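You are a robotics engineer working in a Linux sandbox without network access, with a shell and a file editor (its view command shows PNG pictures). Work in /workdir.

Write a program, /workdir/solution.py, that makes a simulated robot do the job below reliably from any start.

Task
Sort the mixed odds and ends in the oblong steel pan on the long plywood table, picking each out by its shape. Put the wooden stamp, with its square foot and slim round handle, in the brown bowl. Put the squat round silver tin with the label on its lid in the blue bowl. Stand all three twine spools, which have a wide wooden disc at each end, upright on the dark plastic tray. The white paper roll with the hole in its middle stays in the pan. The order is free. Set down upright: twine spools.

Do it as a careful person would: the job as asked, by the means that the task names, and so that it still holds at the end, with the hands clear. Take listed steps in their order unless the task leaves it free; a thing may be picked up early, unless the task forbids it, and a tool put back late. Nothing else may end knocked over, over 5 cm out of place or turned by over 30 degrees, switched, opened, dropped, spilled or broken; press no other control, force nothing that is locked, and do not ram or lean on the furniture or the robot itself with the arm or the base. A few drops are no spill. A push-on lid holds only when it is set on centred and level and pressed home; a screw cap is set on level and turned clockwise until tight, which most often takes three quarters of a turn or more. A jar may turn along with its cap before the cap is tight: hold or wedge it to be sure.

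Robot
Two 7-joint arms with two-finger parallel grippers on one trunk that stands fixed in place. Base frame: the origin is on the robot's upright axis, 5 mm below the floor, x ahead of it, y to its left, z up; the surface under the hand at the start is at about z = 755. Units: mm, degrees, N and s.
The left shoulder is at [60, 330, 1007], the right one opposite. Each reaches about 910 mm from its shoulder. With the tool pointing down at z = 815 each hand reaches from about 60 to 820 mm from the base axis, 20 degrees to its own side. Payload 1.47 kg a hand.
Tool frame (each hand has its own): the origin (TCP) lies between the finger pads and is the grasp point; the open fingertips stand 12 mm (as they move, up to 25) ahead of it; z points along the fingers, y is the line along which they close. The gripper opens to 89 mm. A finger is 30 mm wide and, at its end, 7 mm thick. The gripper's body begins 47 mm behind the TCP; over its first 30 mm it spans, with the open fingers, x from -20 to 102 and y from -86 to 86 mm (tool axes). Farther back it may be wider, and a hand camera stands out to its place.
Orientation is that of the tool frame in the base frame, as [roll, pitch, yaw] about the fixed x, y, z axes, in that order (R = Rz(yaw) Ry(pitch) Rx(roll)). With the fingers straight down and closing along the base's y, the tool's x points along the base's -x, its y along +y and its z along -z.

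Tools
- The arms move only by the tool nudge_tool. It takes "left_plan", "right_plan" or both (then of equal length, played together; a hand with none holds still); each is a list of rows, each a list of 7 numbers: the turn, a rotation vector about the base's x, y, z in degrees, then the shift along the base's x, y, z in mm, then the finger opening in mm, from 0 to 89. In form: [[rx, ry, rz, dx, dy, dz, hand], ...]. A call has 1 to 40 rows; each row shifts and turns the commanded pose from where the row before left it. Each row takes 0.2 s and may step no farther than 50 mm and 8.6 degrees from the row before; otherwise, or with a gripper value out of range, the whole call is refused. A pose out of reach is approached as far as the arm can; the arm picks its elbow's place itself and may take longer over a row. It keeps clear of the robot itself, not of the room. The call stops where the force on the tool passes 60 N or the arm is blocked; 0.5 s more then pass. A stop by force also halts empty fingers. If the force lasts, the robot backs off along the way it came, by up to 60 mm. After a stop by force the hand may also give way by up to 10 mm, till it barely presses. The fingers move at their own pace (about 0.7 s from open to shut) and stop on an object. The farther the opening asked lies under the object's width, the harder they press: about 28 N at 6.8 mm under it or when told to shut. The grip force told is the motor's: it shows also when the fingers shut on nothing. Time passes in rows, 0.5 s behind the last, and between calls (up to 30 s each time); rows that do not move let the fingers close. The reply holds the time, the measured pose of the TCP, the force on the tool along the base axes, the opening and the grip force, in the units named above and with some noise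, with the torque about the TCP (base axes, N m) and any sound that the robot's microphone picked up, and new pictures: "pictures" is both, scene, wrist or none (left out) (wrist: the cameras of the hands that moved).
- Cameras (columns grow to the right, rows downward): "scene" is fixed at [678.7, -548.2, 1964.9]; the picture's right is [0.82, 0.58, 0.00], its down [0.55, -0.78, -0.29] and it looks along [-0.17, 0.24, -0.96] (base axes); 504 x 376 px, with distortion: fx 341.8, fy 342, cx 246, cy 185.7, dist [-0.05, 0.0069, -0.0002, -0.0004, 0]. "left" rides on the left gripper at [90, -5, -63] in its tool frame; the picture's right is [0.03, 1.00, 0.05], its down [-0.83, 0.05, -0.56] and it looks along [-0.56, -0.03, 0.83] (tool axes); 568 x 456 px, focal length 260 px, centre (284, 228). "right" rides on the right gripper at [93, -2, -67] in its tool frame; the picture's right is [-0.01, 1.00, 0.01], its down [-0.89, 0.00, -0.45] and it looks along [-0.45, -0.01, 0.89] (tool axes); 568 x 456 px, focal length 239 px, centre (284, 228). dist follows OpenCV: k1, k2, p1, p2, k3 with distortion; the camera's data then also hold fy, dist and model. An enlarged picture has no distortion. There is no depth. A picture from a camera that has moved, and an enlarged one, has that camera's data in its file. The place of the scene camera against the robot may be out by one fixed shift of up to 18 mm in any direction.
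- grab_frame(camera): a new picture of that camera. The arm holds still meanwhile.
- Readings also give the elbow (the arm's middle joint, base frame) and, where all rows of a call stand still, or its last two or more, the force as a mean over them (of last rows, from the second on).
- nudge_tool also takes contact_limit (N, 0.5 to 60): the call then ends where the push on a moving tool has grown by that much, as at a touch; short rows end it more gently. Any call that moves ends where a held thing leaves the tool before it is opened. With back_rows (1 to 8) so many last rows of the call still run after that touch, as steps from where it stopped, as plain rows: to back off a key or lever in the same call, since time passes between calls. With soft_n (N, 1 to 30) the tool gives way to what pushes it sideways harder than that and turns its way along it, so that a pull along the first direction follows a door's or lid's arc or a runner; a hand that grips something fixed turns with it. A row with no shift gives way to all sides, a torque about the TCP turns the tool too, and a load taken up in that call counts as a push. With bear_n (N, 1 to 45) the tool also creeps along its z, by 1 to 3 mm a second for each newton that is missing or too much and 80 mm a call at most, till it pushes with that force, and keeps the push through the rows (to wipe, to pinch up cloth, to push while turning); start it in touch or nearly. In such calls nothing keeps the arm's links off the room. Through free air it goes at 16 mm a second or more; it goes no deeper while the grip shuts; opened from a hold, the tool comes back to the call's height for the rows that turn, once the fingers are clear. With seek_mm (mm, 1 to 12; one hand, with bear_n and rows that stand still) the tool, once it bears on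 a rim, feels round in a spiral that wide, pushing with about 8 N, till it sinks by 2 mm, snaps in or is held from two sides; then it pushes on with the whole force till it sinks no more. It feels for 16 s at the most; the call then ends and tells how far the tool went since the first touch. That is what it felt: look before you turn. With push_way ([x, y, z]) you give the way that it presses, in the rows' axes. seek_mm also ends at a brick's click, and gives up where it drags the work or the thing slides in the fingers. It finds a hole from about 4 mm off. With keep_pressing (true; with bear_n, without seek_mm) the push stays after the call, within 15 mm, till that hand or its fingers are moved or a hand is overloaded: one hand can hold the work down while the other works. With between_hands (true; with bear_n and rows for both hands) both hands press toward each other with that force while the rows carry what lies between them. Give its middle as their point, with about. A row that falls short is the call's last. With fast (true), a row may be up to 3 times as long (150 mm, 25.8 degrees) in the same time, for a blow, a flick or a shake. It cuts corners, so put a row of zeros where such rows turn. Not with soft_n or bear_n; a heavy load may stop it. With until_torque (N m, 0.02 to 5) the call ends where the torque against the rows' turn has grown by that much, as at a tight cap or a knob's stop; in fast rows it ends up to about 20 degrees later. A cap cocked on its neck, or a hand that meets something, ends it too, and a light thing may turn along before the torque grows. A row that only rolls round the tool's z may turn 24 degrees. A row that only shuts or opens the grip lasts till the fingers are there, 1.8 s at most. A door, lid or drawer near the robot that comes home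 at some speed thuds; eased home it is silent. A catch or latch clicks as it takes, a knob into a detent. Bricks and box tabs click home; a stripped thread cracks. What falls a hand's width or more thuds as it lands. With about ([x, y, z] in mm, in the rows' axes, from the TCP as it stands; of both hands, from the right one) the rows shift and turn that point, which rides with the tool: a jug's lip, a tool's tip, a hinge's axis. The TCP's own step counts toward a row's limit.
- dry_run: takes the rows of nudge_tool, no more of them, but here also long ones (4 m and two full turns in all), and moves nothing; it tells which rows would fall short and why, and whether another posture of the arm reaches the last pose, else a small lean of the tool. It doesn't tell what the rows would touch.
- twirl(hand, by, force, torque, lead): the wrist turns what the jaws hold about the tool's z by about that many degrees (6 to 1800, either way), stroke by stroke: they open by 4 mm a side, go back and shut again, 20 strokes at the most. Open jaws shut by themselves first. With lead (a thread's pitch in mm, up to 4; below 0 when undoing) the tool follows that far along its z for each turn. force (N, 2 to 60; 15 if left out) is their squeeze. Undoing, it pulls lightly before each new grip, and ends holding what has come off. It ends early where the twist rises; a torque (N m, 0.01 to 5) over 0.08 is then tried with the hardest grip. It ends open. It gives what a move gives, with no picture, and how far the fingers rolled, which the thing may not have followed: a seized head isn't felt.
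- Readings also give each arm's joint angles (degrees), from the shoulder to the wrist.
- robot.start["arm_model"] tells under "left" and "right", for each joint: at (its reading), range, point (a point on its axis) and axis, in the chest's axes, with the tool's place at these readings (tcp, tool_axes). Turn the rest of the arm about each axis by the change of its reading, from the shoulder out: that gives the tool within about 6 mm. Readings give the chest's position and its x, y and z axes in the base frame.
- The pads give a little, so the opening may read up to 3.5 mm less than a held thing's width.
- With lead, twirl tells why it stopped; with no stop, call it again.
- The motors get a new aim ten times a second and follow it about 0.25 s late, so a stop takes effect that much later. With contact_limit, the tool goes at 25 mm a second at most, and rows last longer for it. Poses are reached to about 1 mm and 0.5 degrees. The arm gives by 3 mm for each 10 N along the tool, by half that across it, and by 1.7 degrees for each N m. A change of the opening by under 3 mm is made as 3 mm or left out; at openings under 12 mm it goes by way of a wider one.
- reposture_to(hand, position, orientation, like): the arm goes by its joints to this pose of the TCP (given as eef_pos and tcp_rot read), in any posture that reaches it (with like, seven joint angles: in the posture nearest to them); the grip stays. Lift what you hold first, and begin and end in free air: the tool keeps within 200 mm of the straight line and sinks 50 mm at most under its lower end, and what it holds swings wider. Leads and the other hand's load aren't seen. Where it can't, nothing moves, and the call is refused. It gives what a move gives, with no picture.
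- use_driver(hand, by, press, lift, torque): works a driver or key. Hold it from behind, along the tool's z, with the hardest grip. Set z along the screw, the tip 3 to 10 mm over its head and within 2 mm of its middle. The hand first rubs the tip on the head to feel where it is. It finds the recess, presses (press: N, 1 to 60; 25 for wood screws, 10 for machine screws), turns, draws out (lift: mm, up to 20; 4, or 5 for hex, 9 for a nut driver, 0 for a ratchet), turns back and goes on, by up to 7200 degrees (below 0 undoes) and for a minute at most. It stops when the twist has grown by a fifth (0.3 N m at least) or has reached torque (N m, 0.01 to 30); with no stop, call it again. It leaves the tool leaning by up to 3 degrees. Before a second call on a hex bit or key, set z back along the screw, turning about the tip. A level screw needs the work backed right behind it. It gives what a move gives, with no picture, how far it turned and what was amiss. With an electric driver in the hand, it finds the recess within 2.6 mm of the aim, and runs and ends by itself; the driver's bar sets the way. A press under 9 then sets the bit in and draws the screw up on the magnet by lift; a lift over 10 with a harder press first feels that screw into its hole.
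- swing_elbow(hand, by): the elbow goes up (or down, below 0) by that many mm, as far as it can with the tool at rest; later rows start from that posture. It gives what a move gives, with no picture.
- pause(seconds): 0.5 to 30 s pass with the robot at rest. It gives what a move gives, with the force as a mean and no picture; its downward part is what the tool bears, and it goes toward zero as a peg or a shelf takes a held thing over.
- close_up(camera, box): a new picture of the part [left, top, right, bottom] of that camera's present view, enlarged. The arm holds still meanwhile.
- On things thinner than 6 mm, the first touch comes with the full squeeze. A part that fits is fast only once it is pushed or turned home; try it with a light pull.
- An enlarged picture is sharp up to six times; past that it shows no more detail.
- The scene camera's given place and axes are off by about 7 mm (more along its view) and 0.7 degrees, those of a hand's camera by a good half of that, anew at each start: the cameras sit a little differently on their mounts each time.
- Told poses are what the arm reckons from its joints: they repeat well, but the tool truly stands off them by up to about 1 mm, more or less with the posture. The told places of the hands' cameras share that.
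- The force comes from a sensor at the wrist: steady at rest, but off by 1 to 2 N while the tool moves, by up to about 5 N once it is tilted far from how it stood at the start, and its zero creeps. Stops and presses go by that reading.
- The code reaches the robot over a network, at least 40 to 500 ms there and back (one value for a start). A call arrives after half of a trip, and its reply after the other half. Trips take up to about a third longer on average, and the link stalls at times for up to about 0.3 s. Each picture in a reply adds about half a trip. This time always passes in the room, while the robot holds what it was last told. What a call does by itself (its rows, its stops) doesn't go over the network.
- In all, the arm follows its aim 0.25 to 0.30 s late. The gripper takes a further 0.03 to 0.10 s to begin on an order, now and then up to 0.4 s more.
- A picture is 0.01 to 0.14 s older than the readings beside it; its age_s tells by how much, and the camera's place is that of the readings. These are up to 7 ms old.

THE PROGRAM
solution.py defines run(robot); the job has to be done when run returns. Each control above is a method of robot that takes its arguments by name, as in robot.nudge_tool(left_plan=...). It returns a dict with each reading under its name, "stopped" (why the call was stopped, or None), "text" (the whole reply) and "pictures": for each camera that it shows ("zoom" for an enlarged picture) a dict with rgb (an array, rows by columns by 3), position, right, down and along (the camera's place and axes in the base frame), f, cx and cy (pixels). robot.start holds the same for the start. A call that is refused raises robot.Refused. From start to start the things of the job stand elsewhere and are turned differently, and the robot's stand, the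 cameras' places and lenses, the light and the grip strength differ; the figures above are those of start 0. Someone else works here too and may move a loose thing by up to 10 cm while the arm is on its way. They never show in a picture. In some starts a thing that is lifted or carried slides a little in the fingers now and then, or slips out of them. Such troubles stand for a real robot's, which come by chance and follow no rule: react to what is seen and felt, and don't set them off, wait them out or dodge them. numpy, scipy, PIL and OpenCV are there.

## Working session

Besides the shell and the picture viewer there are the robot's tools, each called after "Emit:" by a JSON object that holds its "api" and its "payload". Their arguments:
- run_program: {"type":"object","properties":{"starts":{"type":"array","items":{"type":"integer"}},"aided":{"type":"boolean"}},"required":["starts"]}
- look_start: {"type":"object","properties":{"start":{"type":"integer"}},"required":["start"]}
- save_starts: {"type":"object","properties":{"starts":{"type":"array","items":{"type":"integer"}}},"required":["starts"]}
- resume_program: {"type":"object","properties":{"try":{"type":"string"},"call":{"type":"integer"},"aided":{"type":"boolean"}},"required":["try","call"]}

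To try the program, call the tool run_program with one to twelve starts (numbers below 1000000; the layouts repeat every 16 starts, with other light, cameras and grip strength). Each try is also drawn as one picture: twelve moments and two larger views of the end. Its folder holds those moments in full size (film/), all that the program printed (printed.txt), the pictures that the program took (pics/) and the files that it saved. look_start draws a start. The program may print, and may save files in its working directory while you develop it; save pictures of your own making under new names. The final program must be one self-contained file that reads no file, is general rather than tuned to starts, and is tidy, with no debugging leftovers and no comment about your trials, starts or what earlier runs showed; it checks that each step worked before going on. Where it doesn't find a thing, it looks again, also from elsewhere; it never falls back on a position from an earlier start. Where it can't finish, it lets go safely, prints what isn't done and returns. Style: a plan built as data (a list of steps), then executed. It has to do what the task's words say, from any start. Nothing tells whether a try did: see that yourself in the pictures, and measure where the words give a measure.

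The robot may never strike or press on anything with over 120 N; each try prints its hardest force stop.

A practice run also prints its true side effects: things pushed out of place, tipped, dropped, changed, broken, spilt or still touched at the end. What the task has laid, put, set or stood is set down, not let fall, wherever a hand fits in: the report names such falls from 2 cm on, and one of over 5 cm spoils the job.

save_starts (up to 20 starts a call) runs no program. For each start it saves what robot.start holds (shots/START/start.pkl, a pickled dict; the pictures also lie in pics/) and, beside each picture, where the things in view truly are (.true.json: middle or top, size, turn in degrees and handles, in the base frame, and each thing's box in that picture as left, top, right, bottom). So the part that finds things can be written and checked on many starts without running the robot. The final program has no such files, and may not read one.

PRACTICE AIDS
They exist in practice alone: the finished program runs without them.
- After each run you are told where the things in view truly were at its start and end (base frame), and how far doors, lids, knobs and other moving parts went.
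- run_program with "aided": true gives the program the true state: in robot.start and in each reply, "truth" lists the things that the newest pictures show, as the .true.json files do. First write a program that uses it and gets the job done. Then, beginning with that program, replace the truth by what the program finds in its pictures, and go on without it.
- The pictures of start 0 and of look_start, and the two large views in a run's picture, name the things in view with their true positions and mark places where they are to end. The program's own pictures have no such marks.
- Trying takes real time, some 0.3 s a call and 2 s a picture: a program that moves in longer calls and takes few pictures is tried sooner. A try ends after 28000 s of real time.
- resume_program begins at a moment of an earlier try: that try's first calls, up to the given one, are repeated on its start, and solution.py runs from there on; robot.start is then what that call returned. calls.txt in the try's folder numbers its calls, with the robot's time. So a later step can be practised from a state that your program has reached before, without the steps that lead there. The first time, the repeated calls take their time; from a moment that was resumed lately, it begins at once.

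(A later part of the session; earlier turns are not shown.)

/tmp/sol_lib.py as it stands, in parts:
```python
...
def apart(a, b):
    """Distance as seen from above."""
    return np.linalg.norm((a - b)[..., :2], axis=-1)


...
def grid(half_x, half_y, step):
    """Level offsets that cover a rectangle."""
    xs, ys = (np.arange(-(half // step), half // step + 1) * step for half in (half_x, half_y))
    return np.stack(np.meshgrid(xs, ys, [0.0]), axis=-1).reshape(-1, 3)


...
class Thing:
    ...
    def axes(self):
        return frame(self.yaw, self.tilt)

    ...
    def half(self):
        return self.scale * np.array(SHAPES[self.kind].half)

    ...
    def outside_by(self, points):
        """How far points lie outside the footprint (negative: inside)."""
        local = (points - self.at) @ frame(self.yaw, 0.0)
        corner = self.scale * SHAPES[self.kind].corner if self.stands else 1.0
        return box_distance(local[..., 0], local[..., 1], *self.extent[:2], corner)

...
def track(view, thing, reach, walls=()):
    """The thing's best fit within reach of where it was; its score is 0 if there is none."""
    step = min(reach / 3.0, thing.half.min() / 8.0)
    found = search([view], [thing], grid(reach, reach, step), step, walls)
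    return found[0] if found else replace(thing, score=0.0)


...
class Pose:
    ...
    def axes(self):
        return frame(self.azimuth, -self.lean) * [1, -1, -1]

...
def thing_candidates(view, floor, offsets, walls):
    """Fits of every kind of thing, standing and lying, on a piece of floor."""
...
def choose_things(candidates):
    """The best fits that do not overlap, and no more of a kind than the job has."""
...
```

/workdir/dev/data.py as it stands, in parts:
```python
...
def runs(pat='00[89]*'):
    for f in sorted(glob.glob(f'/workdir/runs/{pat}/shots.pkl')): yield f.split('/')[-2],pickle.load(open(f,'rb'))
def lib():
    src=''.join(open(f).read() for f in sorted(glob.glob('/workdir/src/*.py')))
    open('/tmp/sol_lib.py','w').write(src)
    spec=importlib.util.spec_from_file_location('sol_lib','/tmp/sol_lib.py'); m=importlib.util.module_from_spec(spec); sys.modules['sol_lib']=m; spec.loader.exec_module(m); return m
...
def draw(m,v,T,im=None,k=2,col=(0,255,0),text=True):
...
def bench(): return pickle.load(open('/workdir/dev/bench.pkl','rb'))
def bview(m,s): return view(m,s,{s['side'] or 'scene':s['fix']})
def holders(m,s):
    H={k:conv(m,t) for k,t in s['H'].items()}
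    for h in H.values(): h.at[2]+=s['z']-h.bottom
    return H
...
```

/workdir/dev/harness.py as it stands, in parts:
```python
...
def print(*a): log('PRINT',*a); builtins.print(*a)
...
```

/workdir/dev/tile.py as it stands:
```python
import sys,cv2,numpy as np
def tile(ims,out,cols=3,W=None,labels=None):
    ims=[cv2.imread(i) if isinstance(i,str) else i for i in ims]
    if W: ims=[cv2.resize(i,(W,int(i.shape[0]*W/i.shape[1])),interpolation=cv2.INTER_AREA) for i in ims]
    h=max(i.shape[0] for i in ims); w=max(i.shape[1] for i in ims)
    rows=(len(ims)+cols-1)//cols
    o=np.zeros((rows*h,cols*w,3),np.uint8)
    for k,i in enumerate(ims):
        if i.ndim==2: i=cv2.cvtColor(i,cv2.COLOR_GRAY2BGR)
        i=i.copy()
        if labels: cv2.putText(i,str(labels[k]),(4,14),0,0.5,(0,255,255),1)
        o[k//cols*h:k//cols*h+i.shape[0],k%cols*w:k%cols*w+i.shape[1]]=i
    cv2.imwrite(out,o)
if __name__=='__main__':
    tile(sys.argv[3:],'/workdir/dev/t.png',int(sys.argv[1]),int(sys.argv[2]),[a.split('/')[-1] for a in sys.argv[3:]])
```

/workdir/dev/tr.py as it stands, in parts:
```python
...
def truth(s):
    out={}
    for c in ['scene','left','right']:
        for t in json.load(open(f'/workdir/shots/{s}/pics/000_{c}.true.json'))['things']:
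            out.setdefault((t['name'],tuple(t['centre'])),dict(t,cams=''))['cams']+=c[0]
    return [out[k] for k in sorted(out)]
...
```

```bash
cd /workdir && cat src/c_arm.py src/d_plan.py
```

```text
# ---------------------------------------------------------------- arms

@dataclass(eq=False)
class Pose:
    """A tool pose whose fingers close along a level line.

    azimuth is the way that the camera's side faces; lean swings the fingers toward that side.
    """
    at: np.ndarray
    azimuth: float
    lean: float = 0.0

    @property
    def axes(self):
        return frame(self.azimuth, -self.lean) * [1, -1, -1]

    def raised(self, by):
        return replace(self, at=self.at + by * UP)

    def at_height(self, z):
        return self.raised(z - self.at[2])


def tip_length(opening):
    """How far the fingertips stand ahead of the TCP: the fingers swing on 52 mm links."""
    return np.sqrt(52.0 ** 2 - (opening / 2 - 10.0) ** 2) - 27.0


def finger_points(opening, side):
    """Points on the outside of one finger (side: 1 or -1), in the tool frame."""
    # Each edge: half its width, how far it lies behind the pad's face, and back from the tip.
    edges = [(15, 0, 0), (15, 6.5, 0), (15, 6.5, 10), (15, 6.5, 20), (15, 6.5, 30), (15, 6.5, 39),
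             (15, 0, 39), (6, 13.5, 9), (8.5, 13.5, 14), (8.5, 13.5, 26), (14, 14, 40), (14, 18, 45),
             (14, 22, 50), (14, 29, 57), (14, 36, 64), (7, 47, 74), (14, -8, 74)]
    return np.array([(x, side * (opening / 2 + behind), tip_length(opening) - back)
                     for half, behind, back in edges
                     for x in np.linspace(-half, half, 7 if back == 0 else 3)])


@lru_cache(maxsize=None)
def hand_points(opening):
    """Points on the outside of the fingers, the hand, its camera and the wrist, in the tool frame."""
    # Each slab: where its edges lie along x, half its width along y, and its z.
    slabs = [((-20, 20), 50, -47), ((-28, 28), 52, -90), ((-56, -30), 17, -85), ((-56, 45), 50, -135),
             ((-50, 50), 50, -190), ((78, 102), 14, -50), ((106,), 14, -66),
             ((-108,), 55, -215), ((-122,), 55, -250)]
    body = [(x, y, z) for xs, half, z in slabs for x in xs for y in np.linspace(-half, half, 5)]
    return np.concatenate([finger_points(opening, -1), finger_points(opening, 1), body])


class Arm:
    """One arm: keeps track of its commanded pose and moves it in arcs round the shoulder."""

    WIDE_OPEN = 89.0
    STRETCH_MARGIN = 13.0
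    MAX_TWIST = 125.0
    PARKED = 72.0

    def __init__(self, robot, side):
        self.robot, self.side, self.reading = robot, side, robot.start
        model = robot.start["arm_model"][side]
        joints, tool_z = np.array(model["point"]), np.array(model["tool_axes"])[2]
        chest_axes = np.array(robot.start["chest axes"])
        self.shoulder = np.array(robot.start["chest position"]) + joints[1] @ chest_axes
        self.span = np.linalg.norm(joints[3] - joints[1]) + np.linalg.norm(joints[5] - joints[3])
        self.hand_length = (model["tcp"] - joints[5]) @ tool_z
        self.wrist_offset = np.linalg.norm(np.cross(model["tcp"] - joints[5], tool_z))
        self.twist_sign = -np.sign(np.dot(model["axis"][6], tool_z))
        self.outer_side = np.sign(self.shoulder[1])
        self.opening = self.WIDE_OPEN
        self.pose, self.axes = self.measured_pose(), self.measured_axes()

    def read(self, name):
        return np.array(self.reading[f"{self.side}_{name}"], float)

    @property
    def width(self):
        return float(self.read("grip_width"))

    def measured_axes(self):
        return Rotation.from_euler("xyz", self.read("tcp_rot"), degrees=True).as_matrix()

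    def measured_pose(self):
        at, axes = self.read("eef_pos"), self.measured_axes()
        wound = self.outward(at) + self.twist_sign * self.read("joint angles")[6]
        azimuth = wound + wrap(azimuth_of(axes[:, 1]) + 90.0 - wound)
        return Pose(at, azimuth, np.degrees(np.arctan2(axes[:, 2] @ heading(azimuth), -axes[2, 2])))

    def outward(self, point):
        """The azimuth from the shoulder to a point; the last joint is mid-range there."""
        return azimuth_of(point - self.shoulder)

    def twist(self, pose):
        return wrap(pose.azimuth - self.outward(pose.at))

    def wrist(self, pose):
        along = pose.axes[:, 2]
        behind = pose.at - self.hand_length * along
        inward = self.shoulder - behind
        return behind + self.wrist_offset * unit(inward - (inward @ along) * along)

    def slack(self, pose):
        """How much reach is left at a pose; negative where the arm does not get there."""
        if abs(self.twist(pose)) > self.MAX_TWIST:
            return -1.0
        stretch = np.linalg.norm(self.wrist(pose) - self.shoulder)
        return min(self.span - self.STRETCH_MARGIN - stretch, stretch - 0.3 * self.span)

    def polar(self, pose):
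        """A pose as direction and distance from the shoulder, height, azimuth and lean."""
        return np.array([self.outward(pose.at), apart(pose.at, self.shoulder), pose.at[2],
                         pose.azimuth, pose.lean])

    def pose_at(self, direction, distance, z, azimuth, lean):
        return Pose(self.shoulder + distance * heading(direction), azimuth, lean).at_height(z)

    def move(self, goal, step=45.0, touch=None):
        """Goes to a pose, easing in and out, or evenly until a touch. True if it got there."""
        start = self.polar(self.pose)
        way = self.polar(replace(goal, azimuth=self.outward(goal.at) + self.twist(goal))) - start
        arc = np.radians(way[0]) * (start[1] + max(way[1], 0.0))
        count = max(np.linalg.norm([arc, *way[1:3]]) / step, np.linalg.norm(way[3:]) / 7.5)
        shares = np.linspace(0, 1, int(count * (1.0 if touch else 1.5)) + 2)[1:]
        if not touch:
            shares = shares ** 2 * (3 - 2 * shares)
        path = [self.pose_at(*(start + share * way)) for share in shares]
        return all(self.follow(path[first:first + 40], touch) for first in range(0, len(path), 40))

    def follow(self, path, touch):
        rows, at, axes = [], self.pose.at, self.axes
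        for pose in path:
            turn = Rotation.from_matrix(pose.axes @ axes.T).as_rotvec(degrees=True)
            turn *= min(1.0, 8.5 / (np.linalg.norm(turn) + 1e-9))
            rows.append([float(value) for value in (*turn, *(pose.at - at), self.opening)])
            at, axes = pose.at, Rotation.from_rotvec(turn, degrees=True).as_matrix() @ axes
        options = {"contact_limit": touch} if touch else {}
        self.reading = self.robot.nudge_tool(**{f"{self.side}_plan": rows}, **options)
        self.pose, self.axes = path[-1], axes
        miss = self.read("eef_pos") - self.pose.at
        askew = Rotation.from_matrix(self.measured_axes() @ self.axes.T).as_rotvec()
        if (self.reading["stopped"] or "out of reach" in self.reading["text"]
                or np.linalg.norm(miss) > 5.0 or np.degrees(np.linalg.norm(askew)) > 3.0):
            self.pose, self.axes = self.measured_pose(), self.measured_axes()
            return False
        # The commanded pose is not told, so its estimate is drawn toward the measured one.
        self.pose = replace(self.pose, at=self.pose.at + 0.3 * miss)
        self.axes = Rotation.from_rotvec(0.3 * askew).as_matrix() @ self.axes
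        return True

    def grip(self, opening):
        """Sets the fingers and returns the opening that they come to."""
        self.opening = float(np.clip(opening, 0.0, self.WIDE_OPEN))
        rows = [[0.0] * 6 + [self.opening]] * 3
        self.reading = self.robot.nudge_tool(**{f"{self.side}_plan": rows})
        return self.width

    def park(self, swing=PARKED):
        """Rises clear of the table and swings out to its own side, out of the scene camera's way."""
        direction = self.outer_side * swing
        goal = self.pose_at(direction, 380.0, self.shoulder[2] + 40.0, direction, 0.0)
        clear = ROUGH_TABLE_Z + 140.0
        if self.pose.at[2] < clear - 10.0:
            self.move(self.pose.at_height(clear), 30.0)
        if np.linalg.norm(goal.at - self.pose.at) > 10.0:
            self.move(goal)


# ---------------------------------------------------------------- choosing grasps and places

# Where the pads take a thing, its width there, and how far past that point the tips may go.
Hold = namedtuple("Hold", "point azimuth width depths")
Grasp = namedtuple("Grasp", "pose opening width merit")
# A thing in the hand: its middle and axes in the tool frame.
Load = namedtuple("Load", "thing at axes width")
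Spot = namedtuple("Spot", "pose merit")
Step = namedtuple("Step", "action route")

ACTIONS = ("approach", "reach_in", "take", "carry", "set_down", "let_go")
LEANS = (0, 8, 16, 24, 32, 40, 48)
BACKWARD_LEANS = (-34, -28, -22, -16)
STEEPEST_LEAN = 62
LIFT = 90.0
# For a standing thing: how far under its top the pads take it, its width there, and the depths.
TOP_HOLDS = {"spool": (2, 44, (22, 17, 12)), "tin": (5, 50, (13, 9)),
             "stamp": (1, 25, (20, 15)), "roll": (8, 52, (14, 9))}
# For a lying thing: where along its axis the pads take it, from the one end and from the other.
SIDE_HOLDS = {"spool": (20, -20), "tin": (0, 0), "stamp": (-19, -19), "roll": (0, 0)}


@dataclass
class Route:
    """How an arm takes a thing to a holder, or to the bare table if holder is None."""
    arm: Arm
    thing: Thing
    holder: Thing
    grasp: Grasp
    spot: Spot

    @property
    def merit(self):
        return self.grasp.merit + self.spot.merit

    @property
    def load(self):
        return load_of(self.thing, self.grasp)


def load_of(thing, grasp):
    pose = grasp.pose
    return Load(thing, (thing.at - pose.at) @ pose.axes, pose.axes.T @ thing.axes, grasp.width)


def carried(load, pose):
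    """The held thing as it lies with the hand at a pose."""
    axes = pose.axes @ load.axes
    tilt = round(np.degrees(np.arccos(np.clip(axes[2, 2], -1, 1))))
    yaw = azimuth_of(axes[:, 2] if tilt % 180 else axes[:, 0])
    return replace(load.thing, at=pose.at + pose.axes @ load.at, yaw=yaw, tilt=tilt)


def clearance(points, obstacles, floor):
    """The least distance of each set of points (the last axis but one) to anything around."""
    least = points[..., 2].min(axis=-1) - floor
    middle = points.reshape(-1, 3).mean(axis=0)
    spread = apart(points, middle).max()
    for thing in obstacles:
        if thing.outside_by(middle) < spread + 20.0:
            least = np.minimum(least, thing.distance(points).min(axis=-1))
    return least


def reaches(arm, pose):
    return min(arm.slack(pose), arm.slack(pose.raised(LIFT + 10.0))) >= 0


def posture_cost(arm, pose):
    twist = arm.twist(pose) * (1.0 + (pose.lean / 50.0) ** 2)
    return abs(pose.lean) / 20.0 + (twist / 130.0) ** 2 + max(0.0, 25.0 - arm.slack(pose)) / 15.0


def holds_of(thing):
    """The ways to take a thing; of a lying one, the first two go across its axis."""
    if thing.stands:
        under, width, depths = TOP_HOLDS[thing.kind]
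        point = thing.at + (thing.extent[2] - under) * UP
        return [Hold(point, azimuth, width * thing.scale, depths) for azimuth in range(0, 360, 6)]
    across = [Hold(thing.place([0, 0, along]), thing.yaw + turn, 2 * thing.half[1], (12, 8, 4))
              for along, turn in zip(SIDE_HOLDS[thing.kind], (0, 180))]
    return across + [Hold(thing.at, thing.yaw + turn, 2 * thing.half[2], (8, 4, 0)) for turn in (-90, 90)]


def best_grasp(arm, thing, holds, lean, table, failed):
    """The grasp that keeps the hand farthest from all else, and is unlike those that failed."""
    obstacles, best = table.obstacles(thing), None
    for point, azimuth, width, depths in holds:
        pose = Pose(point, azimuth, lean)
        if not reaches(arm, pose):
            continue
        depth, shift, gap = np.array(list(product(depths, (0, -3, 3, -6, 6), (3, 4.5, 6, 9)))).T
        offsets = np.column_stack([shift, 0 * shift, depth - tip_length(width)])
        hands = np.array([hand_points(round(opening)) for opening in width + 2 * gap])
        points = point + (hands + offsets[:, None]) @ pose.axes.T
        low = points[..., 2].min(axis=0) < table.z + LIFT
        margins = np.minimum(clearance(points[:, low], obstacles, thing.bottom), gap)
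        merits = (np.interp(margins, (0, 0.01, 3, 5, 9), (-99, 0, 6, 8.5, 10))
                  - 0.25 * (depths[0] - depth) - 0.05 * shift ** 2)
        k = int(merits.argmax())
        pose = replace(pose, at=point + pose.axes @ offsets[k])
        repeats = sum(apart(other.at, pose.at) < 15 and abs(wrap(other.azimuth - azimuth)) < 15
                      for other in failed)
        merit = merits[k] - posture_cost(arm, pose) - 2.0 * repeats
        if margins[k] > 0.01 and (best is None or merit > best.merit):
            best = Grasp(pose, width + 2 * gap[k], width, merit)
    return best


def free_points(arm, holder, thing, table):
    """Points where a thing can go, in a holder or on the bare table, each with a cost."""
    if holder and holder.kind.endswith("bowl"):
        return [(table.floor_of(holder), 0.0)]
    points = table.floor_of(holder) + grid(*holder.half[:2], 10.0) @ holder.axes.T if holder else table.bare
    room = np.min([other.outside_by(points) * (-1 if other is holder else 1)
                   for other in table.obstacles(thing)], axis=0)
    distance = apart(points, arm.shoulder)
    if holder:
        costs = np.maximum(0, 65 - room) / 10.0
    else:
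        costs = np.maximum(0, 140 - room) / 20.0 + abs(distance - 400) / 40.0 + apart(points, thing.at) / 300.0
    order = [k for k in np.argsort(costs + distance / 60.0) if room[k] >= 45]
    return [(points[k], costs[k]) for k in order[:20] + order[20:500:20]]


def best_spot(arm, load, lean, holder, table):
    """Where and how to set a held thing down."""
    obstacles = [other for other in table.obstacles(load.thing)
                 if other is not holder or not holder.kind.endswith("bowl")]
    hand, best = hand_points(round(load.width + 16)), None
    for (point, cost), twist in product(free_points(arm, holder, load.thing, table), (0, -30, 30, -60, 60)):
        if best is not None and -cost - abs(lean) / 20.0 <= best.merit:
            continue
        pose = Pose(np.zeros(3), arm.outward(point) + twist, lean)
        held = carried(load, pose)
        pose = replace(pose, at=point + held.extent[2] * UP - held.at)
        merit = -cost - posture_cost(arm, pose)
        if reaches(arm, pose) and (best is None or merit > best.merit):
            room = clearance(pose.at + hand @ pose.axes.T, obstacles, table.z)
            merit -= max(0.0, 15.0 - room) / 5.0
            if room > 4.0 and (best is None or merit > best.merit):
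                best = Spot(pose, merit)
    return best


def best_route(arms, thing, holds, leans, holder, table, failed):
    """The best way to a holder, given pairs of leans for taking and for setting down; or None."""
    best = None
    for (lean, last_lean), arm in product(leans, arms):
        if best is not None and best.merit > 10.0 - (abs(lean) + abs(last_lean)) / 20.0:
            continue
        grasp = best_grasp(arm, thing, holds, lean, table, failed)
        spot = grasp and best_spot(arm, load_of(thing, grasp), last_lean, holder, table)
        if spot and (best is None or grasp.merit + spot.merit > best.merit):
            best = Route(arm, thing, holder, grasp, spot)
    return best


def route_for(arms, thing, table, failed):
    """The way to a thing's goal or, failing that, to the bare table, where it is easier to take."""
    goal, holds, level = table.holders[GOALS[thing.kind]], holds_of(thing), list(zip(LEANS, LEANS))
    ways = [(holds, level, goal), (holds, level, None)]
    if thing.kind in MUST_STAND and not thing.stands:
        ways[0] = (holds[:2], [(lean, min(lean + 90, STEEPEST_LEAN)) for lean in BACKWARD_LEANS], goal)
    return next(filter(None, (best_route(arms, thing, *way, table, failed) for way in ways)), None)


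def build_plan(arms, table, failed):
    """The steps for all that is not in its place: what nothing hems in goes first, the hardest ahead."""
    plan = []
    waiting = [thing for thing in table.misplaced() if GOALS[thing.kind] in table.holders]
    while waiting:
        cleared = replace(table, things=[thing for thing in table.things if thing not in waiting])
        routes = list(filter(None, (route_for(arms, thing, table, failed) for thing in waiting)))
        if not routes:
            break
        losses = [(route_for(arms, route.thing, cleared, failed) or route).merit - 0.9 * route.merit
                  + (0.0 if route.holder else 20.0) for route in routes]
        route = routes[int(np.argmin(losses))]
        plan += [Step(action, route) for action in ACTIONS]
        waiting.remove(route.thing)
        others = [thing for thing in table.things if thing is not route.thing]
        table = replace(table, things=others + [carried(route.load, route.spot.pose)])
    return plan


def viewing_pose(arm, point, twist, lean, distance):
    """A pose from which the hand's camera sees a point, drawn toward the shoulder if need be."""
    out = arm.outward(point)
    pose = Pose(point, out + twist, lean)
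    eye = point - distance * pose.axes @ unit(np.array([-0.5, 0.0, 0.87]))
    pose = replace(pose, at=eye - pose.axes @ [90.0, 0.0, -64.0])
    for _ in range(40):
        if arm.slack(pose) > 10.0:
            break
        too_far = apart(pose.at, arm.shoulder) > 0.7 * arm.span
        pose = replace(pose, at=pose.at + (-10.0 if too_far else 10.0) * heading(out))
    return pose
```

```bash
cd /workdir && cat dev/data.py dev/b_hold.py dev/mkbench.py dev/brief.py dev/show.py; ls runs | head -50; ls; df -h . | tail -1
```

```text
import pickle,glob,numpy as np,cv2,sys,importlib.util
sys.path.insert(0,'/workdir/dev')
from tile import tile
NAMES={'twine spool':'spool','film tin':'tin','label roll':'roll','loyalty stamp':'stamp','steel pan':'pan','black serving tray':'tray','rice bowl':'blue bowl','curry bowl':'brown bowl'}
def runs(pat='00[89]*'):
    for f in sorted(glob.glob(f'/workdir/runs/{pat}/shots.pkl')): yield f.split('/')[-2],pickle.load(open(f,'rb'))
def lib():
    src=''.join(open(f).read() for f in sorted(glob.glob('/workdir/src/*.py')))
    open('/tmp/sol_lib.py','w').write(src)
    spec=importlib.util.spec_from_file_location('sol_lib','/tmp/sol_lib.py'); m=importlib.util.module_from_spec(spec); sys.modules['sol_lib']=m; spec.loader.exec_module(m); return m
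def bgr(p): return p['rgb'][...,::-1].copy()
def conv(m,t):
    k=NAMES[t['name']]; return m.Thing(k,np.array(t['centre'],float),t['yaw'],t['tilt'],t['size'][1]/300 if k=='pan' else 1)
def things(m,s): return [conv(m,t) for t in s['truth'] if t['name'] in NAMES]
def draw(m,v,T,im=None,k=2,col=(0,255,0),text=True):
    if im is None:
        im=v.rgb[...,::-1]*(0.5+0.5*v.free[...,None])+np.array([60,0,0])*(1-v.free[...,None]); im=cv2.resize(im.clip(0,255).astype('u1'),None,fx=k,fy=k,interpolation=cv2.INTER_CUBIC)
    for t in T:
        sk=m.sketch_of(t,v.eye)
        for p in v.project(t.place(sk.points)):
            if np.abs(p).max()<3000: cv2.circle(im,(int(p[0]*k*8-4),int(p[1]*k*8-4)),6,col,-1,cv2.LINE_AA,3)
        p=v.project(t.at)
        if text and np.abs(p).max()<3000: cv2.putText(im,f'{t.kind[:5]} {t.score:.2f}',(int(p[0]*k)-30,int(p[1]*k)),0,0.5,(255,255,0),1)
    return im
from scipy.spatial.transform import Rotation as Rot
def tool(s):
    r=s['reading']; d=s['side']; return np.array(r[d+'_eef_pos']),Rot.from_euler('xyz',r[d+'_tcp_rot'],degrees=True).as_matrix(),r[d+'_grip_width']
def view(m,s,fix=None):
    cam=s['side'] or 'scene'; v=m.View(cam,s['pic'],fix[cam] if fix and cam in fix else np.zeros(6))
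    if s['side']:
        at,R,w=tool(s)
        for d in (-1,1): v.blank(at+m.finger_points(w,d)@R.T,1.5)
    return v
def world(m,S,s):
    T=things(m,s)
    for t in things(m,S[0]):
        if t.kind in ('pan','roll','tray','blue bowl','brown bowl') and t.kind not in [u.kind for u in T]: T.append(t)
    return T
def bench(): return pickle.load(open('/workdir/dev/bench.pkl','rb'))
def bview(m,s): return view(m,s,{s['side'] or 'scene':s['fix']})
def holders(m,s):
    H={k:conv(m,t) for k,t in s['H'].items()}
    for h in H.values(): h.at[2]+=s['z']-h.bottom
    return H
def pct(a): return np.percentile(a,[0,5,50,95,100]).round(2).tolist() if len(a) else None
from data import *
import collections,time
from dataclasses import replace
m=lib(); R=collections.defaultdict(list); bad=[]; t0=time.time(); rng=np.random.default_rng(0)
for s in bench():
    ph=s['tag'].split()[0]; cam='hand' if s['side'] else 'scene'
    if ph in('survey','zoom'):
        v=bview(m,s); H=holders(m,s)
        if s['wide']:
            if len(sys.argv)>1: continue
            for k,h in H.items():
                if v.share_shown(h)<0.8: continue
                F=m.holder_candidates(v,k,s['z']); ok=[m.apart(f.at,h.at)<15 and (k.endswith('bowl') or abs((f.yaw-h.yaw+90)%180-90)<5) for f in F]
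                R['rank',cam,k].append(ok.index(True) if any(ok) else 9)
        else:
            for k,h in H.items():
                ray=v.axes@[*(np.array(v.free.shape[::-1])/2-v.centre)/v.focal,1]; c=v.eye+ray*(h.at[2]-v.eye[2])/ray[2]; rad=v.free.shape[0]/2/v.pixels_per_mm(c)
                if ph=='survey' and abs(rad/(np.hypot(*h.half[:2])+25)-1)>0.2: continue
                if m.apart(c,h.at)<30:
                    f=m.track(v,replace(h,at=h.at+[*rng.uniform(-6,6,2),0]),12); R['close',cam,k].append(f.score); R['err',cam,k].append(m.apart(f.at,h.at))
                    if f.score<0.5: bad.append((draw(m,v,[f],k=1),f"{s['run']} {s['i']}"))
                elif m.apart(c,h.at)>100:
                    f=m.track(v,replace(h,at=c),12); R['false',cam,k].append(f.score)
                    if f.score>0.42: bad.append((draw(m,v,[f],k=1,col=(0,0,255)),f"{s['run']} {s['i']}"))
    elif ph in('carry','set_down','low','set') and s['tag'].split()[1] in('tin','stamp'):
        v=bview(m,s); h=holders(m,s)[m.GOALS[s['tag'].split()[1]]]; at,Rt,w=tool(s)
        t=m.Thing(s['tag'].split()[1],at-[0,0,25]); v.blank(t.place(m.sketch_of(t,v.eye).points),2)
        lv='low' if at[2]<s['z']+75 else 'high'
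        f=m.track(v,h,9); R['local',lv,h.kind].append(f.score); R['localerr',lv,h.kind].append(m.apart(f.at,h.at))
        if f.score<0.45: bad.append((draw(m,v,[f],k=1),f"{s['run']} {s['i']}"))
        R['localfalse',lv,h.kind].append(m.track(v,replace(h,at=h.at+rng.uniform(25,60)*m.heading(rng.uniform(0,360))),9).score)
        g=m.track(v,replace(h,at=h.at+[*rng.uniform(-70,70,2),0]),120); R['wideerr',lv,h.kind].append(m.apart(f.at,g.at))
for k in sorted(R): print(*k,len(R[k]),dict(collections.Counter(R[k])) if k[0]=='rank' else pct(R[k]))
print(len(bad),time.time()-t0)
if bad: tile([b[0] for b in bad[::len(bad)//24+1]],'t.png',6,330,[b[1] for b in bad[::len(bad)//24+1]])
from data import *
from tr import truth
m=lib(); FIX=pickle.load(open('fix_self.pkl','rb')); B=[]
import collections,re
for n,S in runs('0*'):
    st=int(n.split('start')[1]); H={NAMES[t['name']]:t for t in truth(st%16) if NAMES[t['name']] in m.HOLDERS}; cnt=collections.Counter(); rounds=0; prev=''
    if n in FIX:
        z=[t for t in things(m,S[0]) if t.kind=='tray'][0].bottom; f0=S[0]['pic']['f']
        for s in S[2:]: s['fix']=FIX[n].get(s['side'] or 'scene'); s['z']=z
        S=S[2:]
    f0={}
    for s in S: f0[s['side']]=min(f0.get(s['side'],1e9),s['pic']['f'])
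    last={s['side']:s['fix'] for s in S if np.any(s['fix'])}; z=S[-1]['z']
    for i,s in enumerate(S):
        wide=s['pic']['f']<f0[s['side']]*1.03; key=(s['tag'],s['side'],wide); cnt[key]+=1
        if cnt[key]>(4 if wide else 30) or s['side'] not in last: continue
        B.append(dict(s,run=n[4:],i=i,wide=wide,H=H,fix=last[s['side']],z=z))
print(len(B)); pickle.dump(B,open('bench.pkl','wb'))
import sys,re,glob
full=len(sys.argv)>2
for f in sorted(glob.glob(sys.argv[1]+'/log.txt')):
    print('\n==',f.split('/')[-2],end='')
    for l in open(f):
        l=l.rstrip()
        if l.startswith('    '):
            l=l.strip()
            if not full:
                m=re.match(r'conf \S+ (\S+)\s+(\d\.\d+).* d(\S+)',l)
                if m and float(m.group(2))>=0.45 and float(m.group(3))<3 and ' t' not in l[l.index(m.group(2)):]: continue
                if l.startswith(('took','spot True')) or 'hidden' in l: continue
            print(';',l.replace('conf ','').replace('approach ','').replace('reach_in','in'),end='')
        elif not full and l.startswith('SURVEY'):
            P=l[7:].split(' | '); bad=[p for p in P if float(re.search(r'\d\.\d\d',p).group())<0.55 or ' t' in p.split('[')[0][4:]]; print('\nSURVEY',bad or '',l[l.index('['):].split(' cpu')[0].replace('[]',''),end='')
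        elif not full and l.startswith('CAL'): print('',l[:11],end='')
        else: print('\n'+l,end='')
from data import *
n,S=next(runs(sys.argv[1])); a,b=int(sys.argv[2]),int(sys.argv[3])
for k,s in list(enumerate(S))[a:b]:
    if len(sys.argv)>4: print(k,s['tag'],[([int(x) for x in t['centre']],t['yaw'],t['tilt']) for t in s['truth'] if NAMES.get(t['name'])==sys.argv[4]])
tile([bgr(s['pic']) for s in S[a:b]],'t.png',min(4,b-a),440,[f"{k+a} {s['tag']}" for k,s in enumerate(S[a:b])])
002_start0
003_start3
004_start3
005_start0
006_start0
006_start16
006_start32
008_start3
009_start0
009_start1
009_start13
009_start16
009_start2
009_start4
009_start7
009_start8
009_start9
010_start3
011_start100
011_start101
011_start102
011_start103
011_start104
011_start105
011_start106
011_start107
011_start108
011_start109
011_start110
011_start111
dev
pics
runs
shots
solution.py
src
start0
/dev/vda        252G  6.3G   75G   8% /
```

```bash
cd /workdir && head -c 2500 runs/011_start107/log.txt; echo; ls runs/011_start107; cat dev/tr.py
```

```text
SURVEY tray 0.90 | pan 0.77 | blue  0.87 | spool 0.85 | spool 0.83 | roll 0.81 | spool 0.78 | tin 0.75 | stamp 0.71 ['brown bowl'] cpu 52 pics 62
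CAL z 746.4 {'scene': [6.6, -3.9, 8.7, 0.3, 0.4, -0.3], 'left': [0.2, -0.2, -1.8, 0.2, -0.1, 0.1], 'right': [2.1, 3.8, -0.8, -0.3, 0.6, -0.2]} cpu 6
SURVEY tray 0.89 | pan 0.78 | blue  0.88 | brown 0.69 | spool 0.83 | spool 0.82 | roll 0.79 | spool 0.76 | stamp 0.72 | tin 0.67 [] cpu 31 pics 89
    conf approach hidden pan
    conf approach hidden spool
    conf approach tin 0.59 d1.2
 ROUTE tin right lean 16 16 tw 12 open 59 merit 5.7 blue bowl
    conf reach_in tin 0.51 d0.2
    conf reach_in tin 0.51 d0.4
    took w 48.4
    spot True blue  0.88
    spot True blue  0.88
    spot True blue  0.88
    set dz 1.4 w 48.4
    conf let_go tin 0.69 d1.2
    conf approach hidden pan
    conf approach spool 0.70 d1.0
 ROUTE spool left lean 0 0 tw 28 open 55 merit 8.6 tray
    conf reach_in spool 0.65 d0.7
    conf reach_in spool 0.68 d0.4
    took w 42.4
    spot True tray 0.89
    spot True tray 0.89
    spot True tray 0.89
    set dz 0.5 w 42.4
    conf let_go spool 0.76 d0.8
    conf approach pan 0.66 d0.5
    conf approach spool 0.89 d0.2
    conf approach spool 0.76 d0.2
 ROUTE spool left lean 0 0 tw 27 open 62 merit 10.0 tray
    conf reach_in spool 0.70 d0.4
    conf reach_in spool 0.66 d0.5
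    took w 43.9
    spot True tray 0.89
    spot True tray 0.89
    spot False tray 0.89
    spot True tray 0.89
    spot True tray 0.89
    STOP carry spool stopped in row 11 (left hand): the force on the tool changed by as much as was asked; the commanded pose now lies on the []
    spot False tray 0.89
    spot True tray 0.89
    spot True tray 0.89
    STOP carry spool stopped in row 11 (left hand): the force on the tool changed by as much as was asked; the commanded pose now lies on the []
    spot False tray 0.89
    spot True tray 0.89
    STOP carry spool stopped in row 26 (left hand): the force on the tool changed by as much as was asked; the commanded pose now lies on the []
PRINT Starting afresh: the spool does not come to rest where it should
SURVEY tray 0.87 | pan 0.77 | blue  0.65 | brown 0.69 | spool 0.84 | spool 0.83 | tin 0.76 | spool 0.76 | stamp 0.70 | roll 0.66 [] cpu 29 pics 135
    conf approach hidden pan
    conf approach spool 0.73 d1.0
    conf approach spool 0.90 d0.7
 ROUTE spool left lean 0 0 tw 45 open 62 merit 9.9 tray
    conf reach_in spool 0.69 d0.4
    conf reach_in spool 0.66 d1.0
    took 
calls.txt
film
film.png
log.txt
pics
printed.txt
shots.pkl
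solution.py
import json,pickle,sys
def truth(s):
    out={}
    for c in ['scene','left','right']:
        for t in json.load(open(f'/workdir/shots/{s}/pics/000_{c}.true.json'))['things']:
            out.setdefault((t['name'],tuple(t['centre'])),dict(t,cams=''))['cams']+=c[0]
    return [out[k] for k in sorted(out)]
if __name__=='__main__':
  for s in range(20):
    d=pickle.load(open(f'/workdir/shots/{s}/start.pkl','rb'))
    print('---',s,d['left_eef_pos'],d['left_tcp_rot'],d['right_eef_pos'],d['right_tcp_rot'],d['pictures']['scene']['position'],d['pictures']['scene']['f'])
    for t in truth(s):
        print('   ',t['name'][:12].ljust(12),[int(v) for v in t['centre']],[int(v) for v in t['size']],int(t['yaw']),t['tilt'],[int(v) for v in t['foot_top_z']],t['cams'])
```

```bash
cd /workdir/dev && python3 show.py '011_start107' 0 12
```

```text
(no output)
```

View /workdir/dev/t.png

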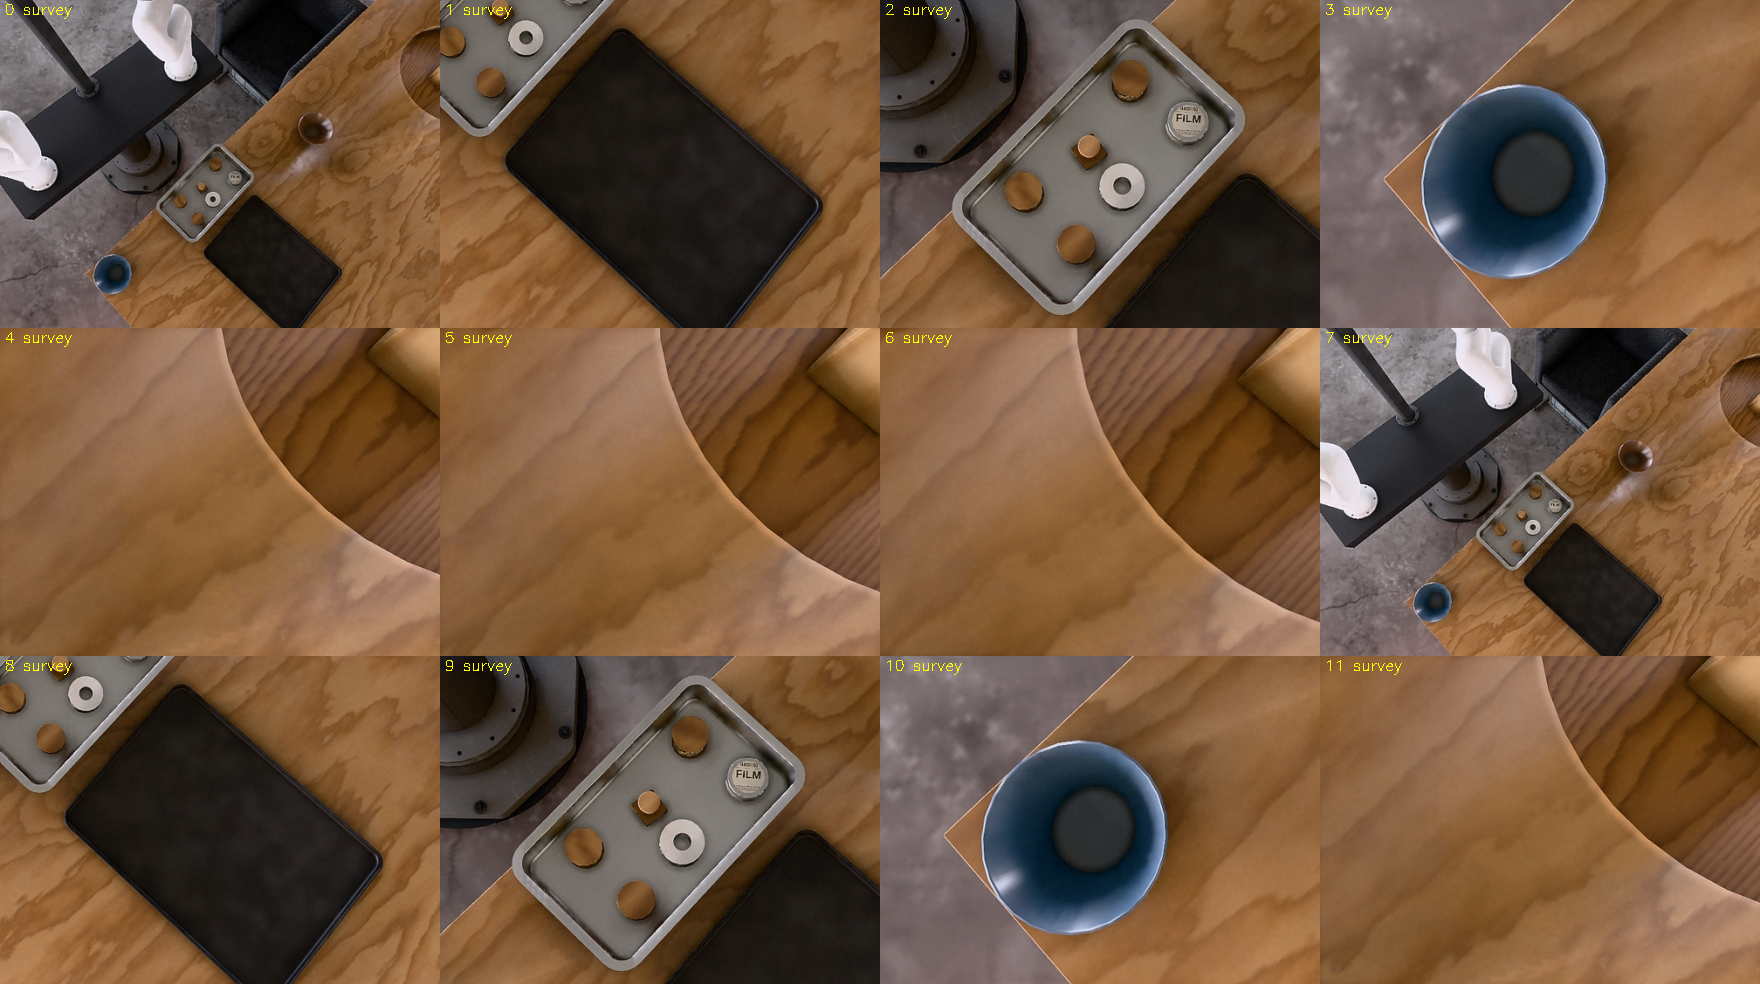

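```bash
cd /workdir/dev && cat > t_mix.py <<'EOF'
from data import *
from dataclasses import replace
m=lib(); n,S=next(runs('011_start107')); ims=[];labs=[]
B=[b for b in bench() if b['run']=='start107'][0]
for i in range(89,135):
    s=dict(S[i],H=B['H']); v=bview(m,s); H=holders(m,s)
    if s['pic']['f']<400: continue
    for k,h in H.items():
        ray=v.axes@[*(np.array(v.free.shape[::-1])/2-v.centre)/v.focal,1]; c=v.eye+ray*(h.at[2]-v.eye[2])/ray[2]
        if m.apart(c,h.at)<90 and k in('pan','blue bowl'):
            f=m.track(v,h,12)
            if f.score<0.45: continue
            off=m.grid(*f.half[:2],3.5)@f.axes.T; off=off[f.outside_by(f.at+off)<-10]
            C=m.thing_candidates(v,np.append(f.at[:2],s['z']+4),off,[f]); C=[c for c in C if c.kind in('tin','roll') and c.score>0.45]
            print(i,s['side'],k,[(c.kind,round(c.score,2),c.at.round().tolist(),round(c.tilt),round(c.scale,2)) for c in C])
            ims.append(draw(m,v,m.choose_things(C),k=1)); labs.append(str(i))
tile(ims,'t.png',4,440,labs)
EOF
python3 t_mix.py
```

```text
118 None pan [('roll', np.float64(0.6), [540.0, 84.0, 770.0], 0, np.float64(1.0)), ('tin', np.float64(0.76), [540.0, 84.0, 768.0], 180, np.float64(1.08)), ('tin', np.float64(0.48), [540.0, 84.0, 768.0], 0, np.float64(1.05))]
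119 None blue bowl [('tin', np.float64(0.57), [517.0, -325.0, 768.0], 0, np.float64(0.99)), ('tin', np.float64(0.54), [516.0, -325.0, 768.0], 180, np.float64(1.0)), ('tin', np.float64(0.47), [514.0, -332.0, 768.0], 180, np.float64(0.98))]
125 None pan [('roll', np.float64(0.59), [540.0, 84.0, 770.0], 0, np.float64(1.0)), ('tin', np.float64(0.76), [540.0, 84.0, 768.0], 180, np.float64(1.08)), ('tin', np.float64(0.47), [540.0, 84.0, 768.0], 0, np.float64(1.05))]
126 None blue bowl [('tin', np.float64(0.57), [517.0, -325.0, 768.0], 0, np.float64(0.99)), ('tin', np.float64(0.55), [516.0, -325.0, 768.0], 180, np.float64(1.0)), ('tin', np.float64(0.46), [514.0, -332.0, 768.0], 180, np.float64(0.98))]
```

View /workdir/dev/t.png

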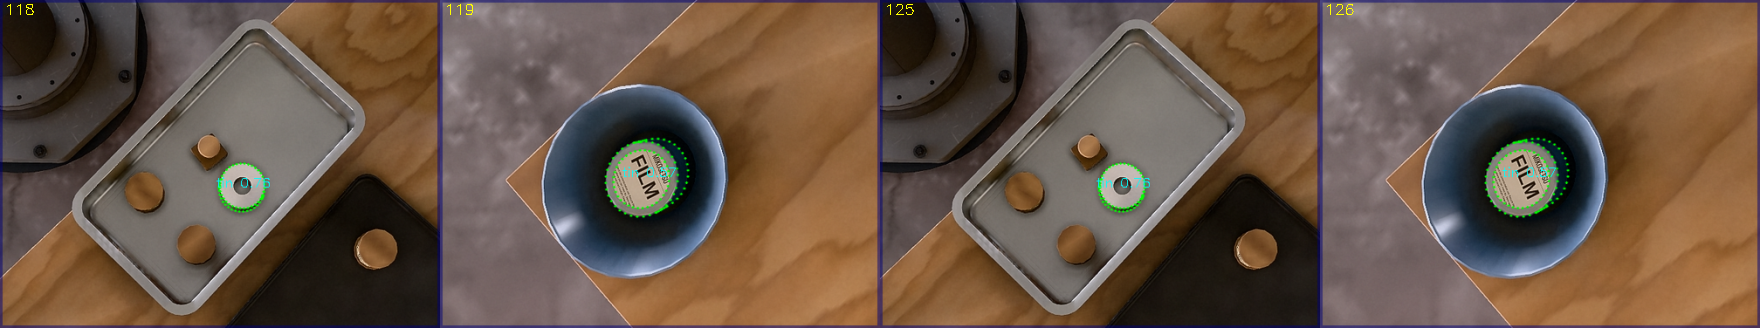

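Emit:
{"api": "save_starts", "payload": {"starts": [100,101,102,103,104,105,106,107,108,109,110,111]}}

```text
shots/100: start.pkl, pics/000_scene.true.json, pics/000_right.true.json, pics/000_left.true.json
shots/101: start.pkl, pics/000_scene.true.json, pics/000_right.true.json, pics/000_left.true.json
shots/102: start.pkl, pics/000_scene.true.json, pics/000_right.true.json, pics/000_left.true.json
shots/103: start.pkl, pics/000_scene.true.json, pics/000_right.true.json, pics/000_left.true.json
shots/104: start.pkl, pics/000_scene.true.json, pics/000_right.true.json, pics/000_left.true.json
shots/105: start.pkl, pics/000_scene.true.json, pics/000_right.true.json, pics/000_left.true.json
shots/106: start.pkl, pics/000_scene.true.json, pics/000_right.true.json, pics/000_left.true.json
shots/107: start.pkl, pics/000_scene.true.json, pics/000_right.true.json, pics/000_left.true.json
shots/108: start.pkl, pics/000_scene.true.json, pics/000_right.true.json, pics/000_left.true.json
shots/109: start.pkl, pics/000_scene.true.json, pics/000_right.true.json, pics/000_left.true.json
shots/110: start.pkl, pics/000_scene.true.json, pics/000_right.true.json, pics/000_left.true.json
shots/111: start.pkl, pics/000_scene.true.json, pics/000_right.true.json, pics/000_left.true.json
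```

```bash
cd /workdir/dev && python3 - <<'EOF'
from tr import truth
import collections,numpy as np
S=collections.defaultdict(list)
for s in list(range(20))+list(range(100,112)):
    for t in truth(s): S[t['name']].append([*t['size'],t['tilt']])
for k,v in S.items(): v=np.array(v); print(k,len(v),v.min(0),v.max(0))
for s in (107,11):
    for t in truth(s): print(s,t['name'],[int(x) for x in t['centre']],t['yaw'],t['cams'])
EOF
```

```text
black serving tray 32 [280. 400.  16.   0.] [280. 400.  16.   0.]
curry bowl 32 [124. 118.  57.   0.] [124. 118.  57.   0.]
film tin 32 [50. 50. 35.  0.] [50. 50. 35.  0.]
label roll 32 [52. 52. 40.  0.] [52. 52. 40.  0.]
loyalty stamp 32 [32. 32. 58.  0.] [32. 32. 58.  0.]
rice bowl 32 [124. 118.  57.   0.] [124. 118.  57.   0.]
steel pan 32 [159. 281.  61.   0.] [183. 322.  70.   0.]
twine spool 96 [44. 42. 44.  0.] [44. 42. 44.  0.]
107 black serving tray [832, 101, 755] 98.0 slr
107 curry bowl [585, 530, 775] -91.0 slr
107 film tin [532, 192, 768] 46.0 slr
107 label roll [540, 84, 771] 6.0 slr
107 loyalty stamp [483, 83, 780] 177.0 slr
107 rice bowl [517, -324, 775] -91.0 slr
107 steel pan [505, 80, 779] 6.0 slr
107 twine spool [450, 173, 773] -107.0 slr
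107 twine spool [472, -6, 773] 8.0 slr
107 twine spool [557, 1, 773] 174.0 slr
11 black serving tray [832, 101, 755] 98.0 slr
11 curry bowl [585, 530, 775] -91.0 slr
11 film tin [532, 192, 768] 46.0 slr
11 label roll [540, 84, 771] 6.0 slr
11 loyalty stamp [483, 83, 780] 177.0 slr
11 rice bowl [517, -324, 775] -91.0 slr
11 steel pan [505, 80, 779] 6.0 slr
11 twine spool [450, 173, 773] -107.0 slr
11 twine spool [472, -6, 773] 8.0 slr
11 twine spool [557, 1, 773] 174.0 slr
```

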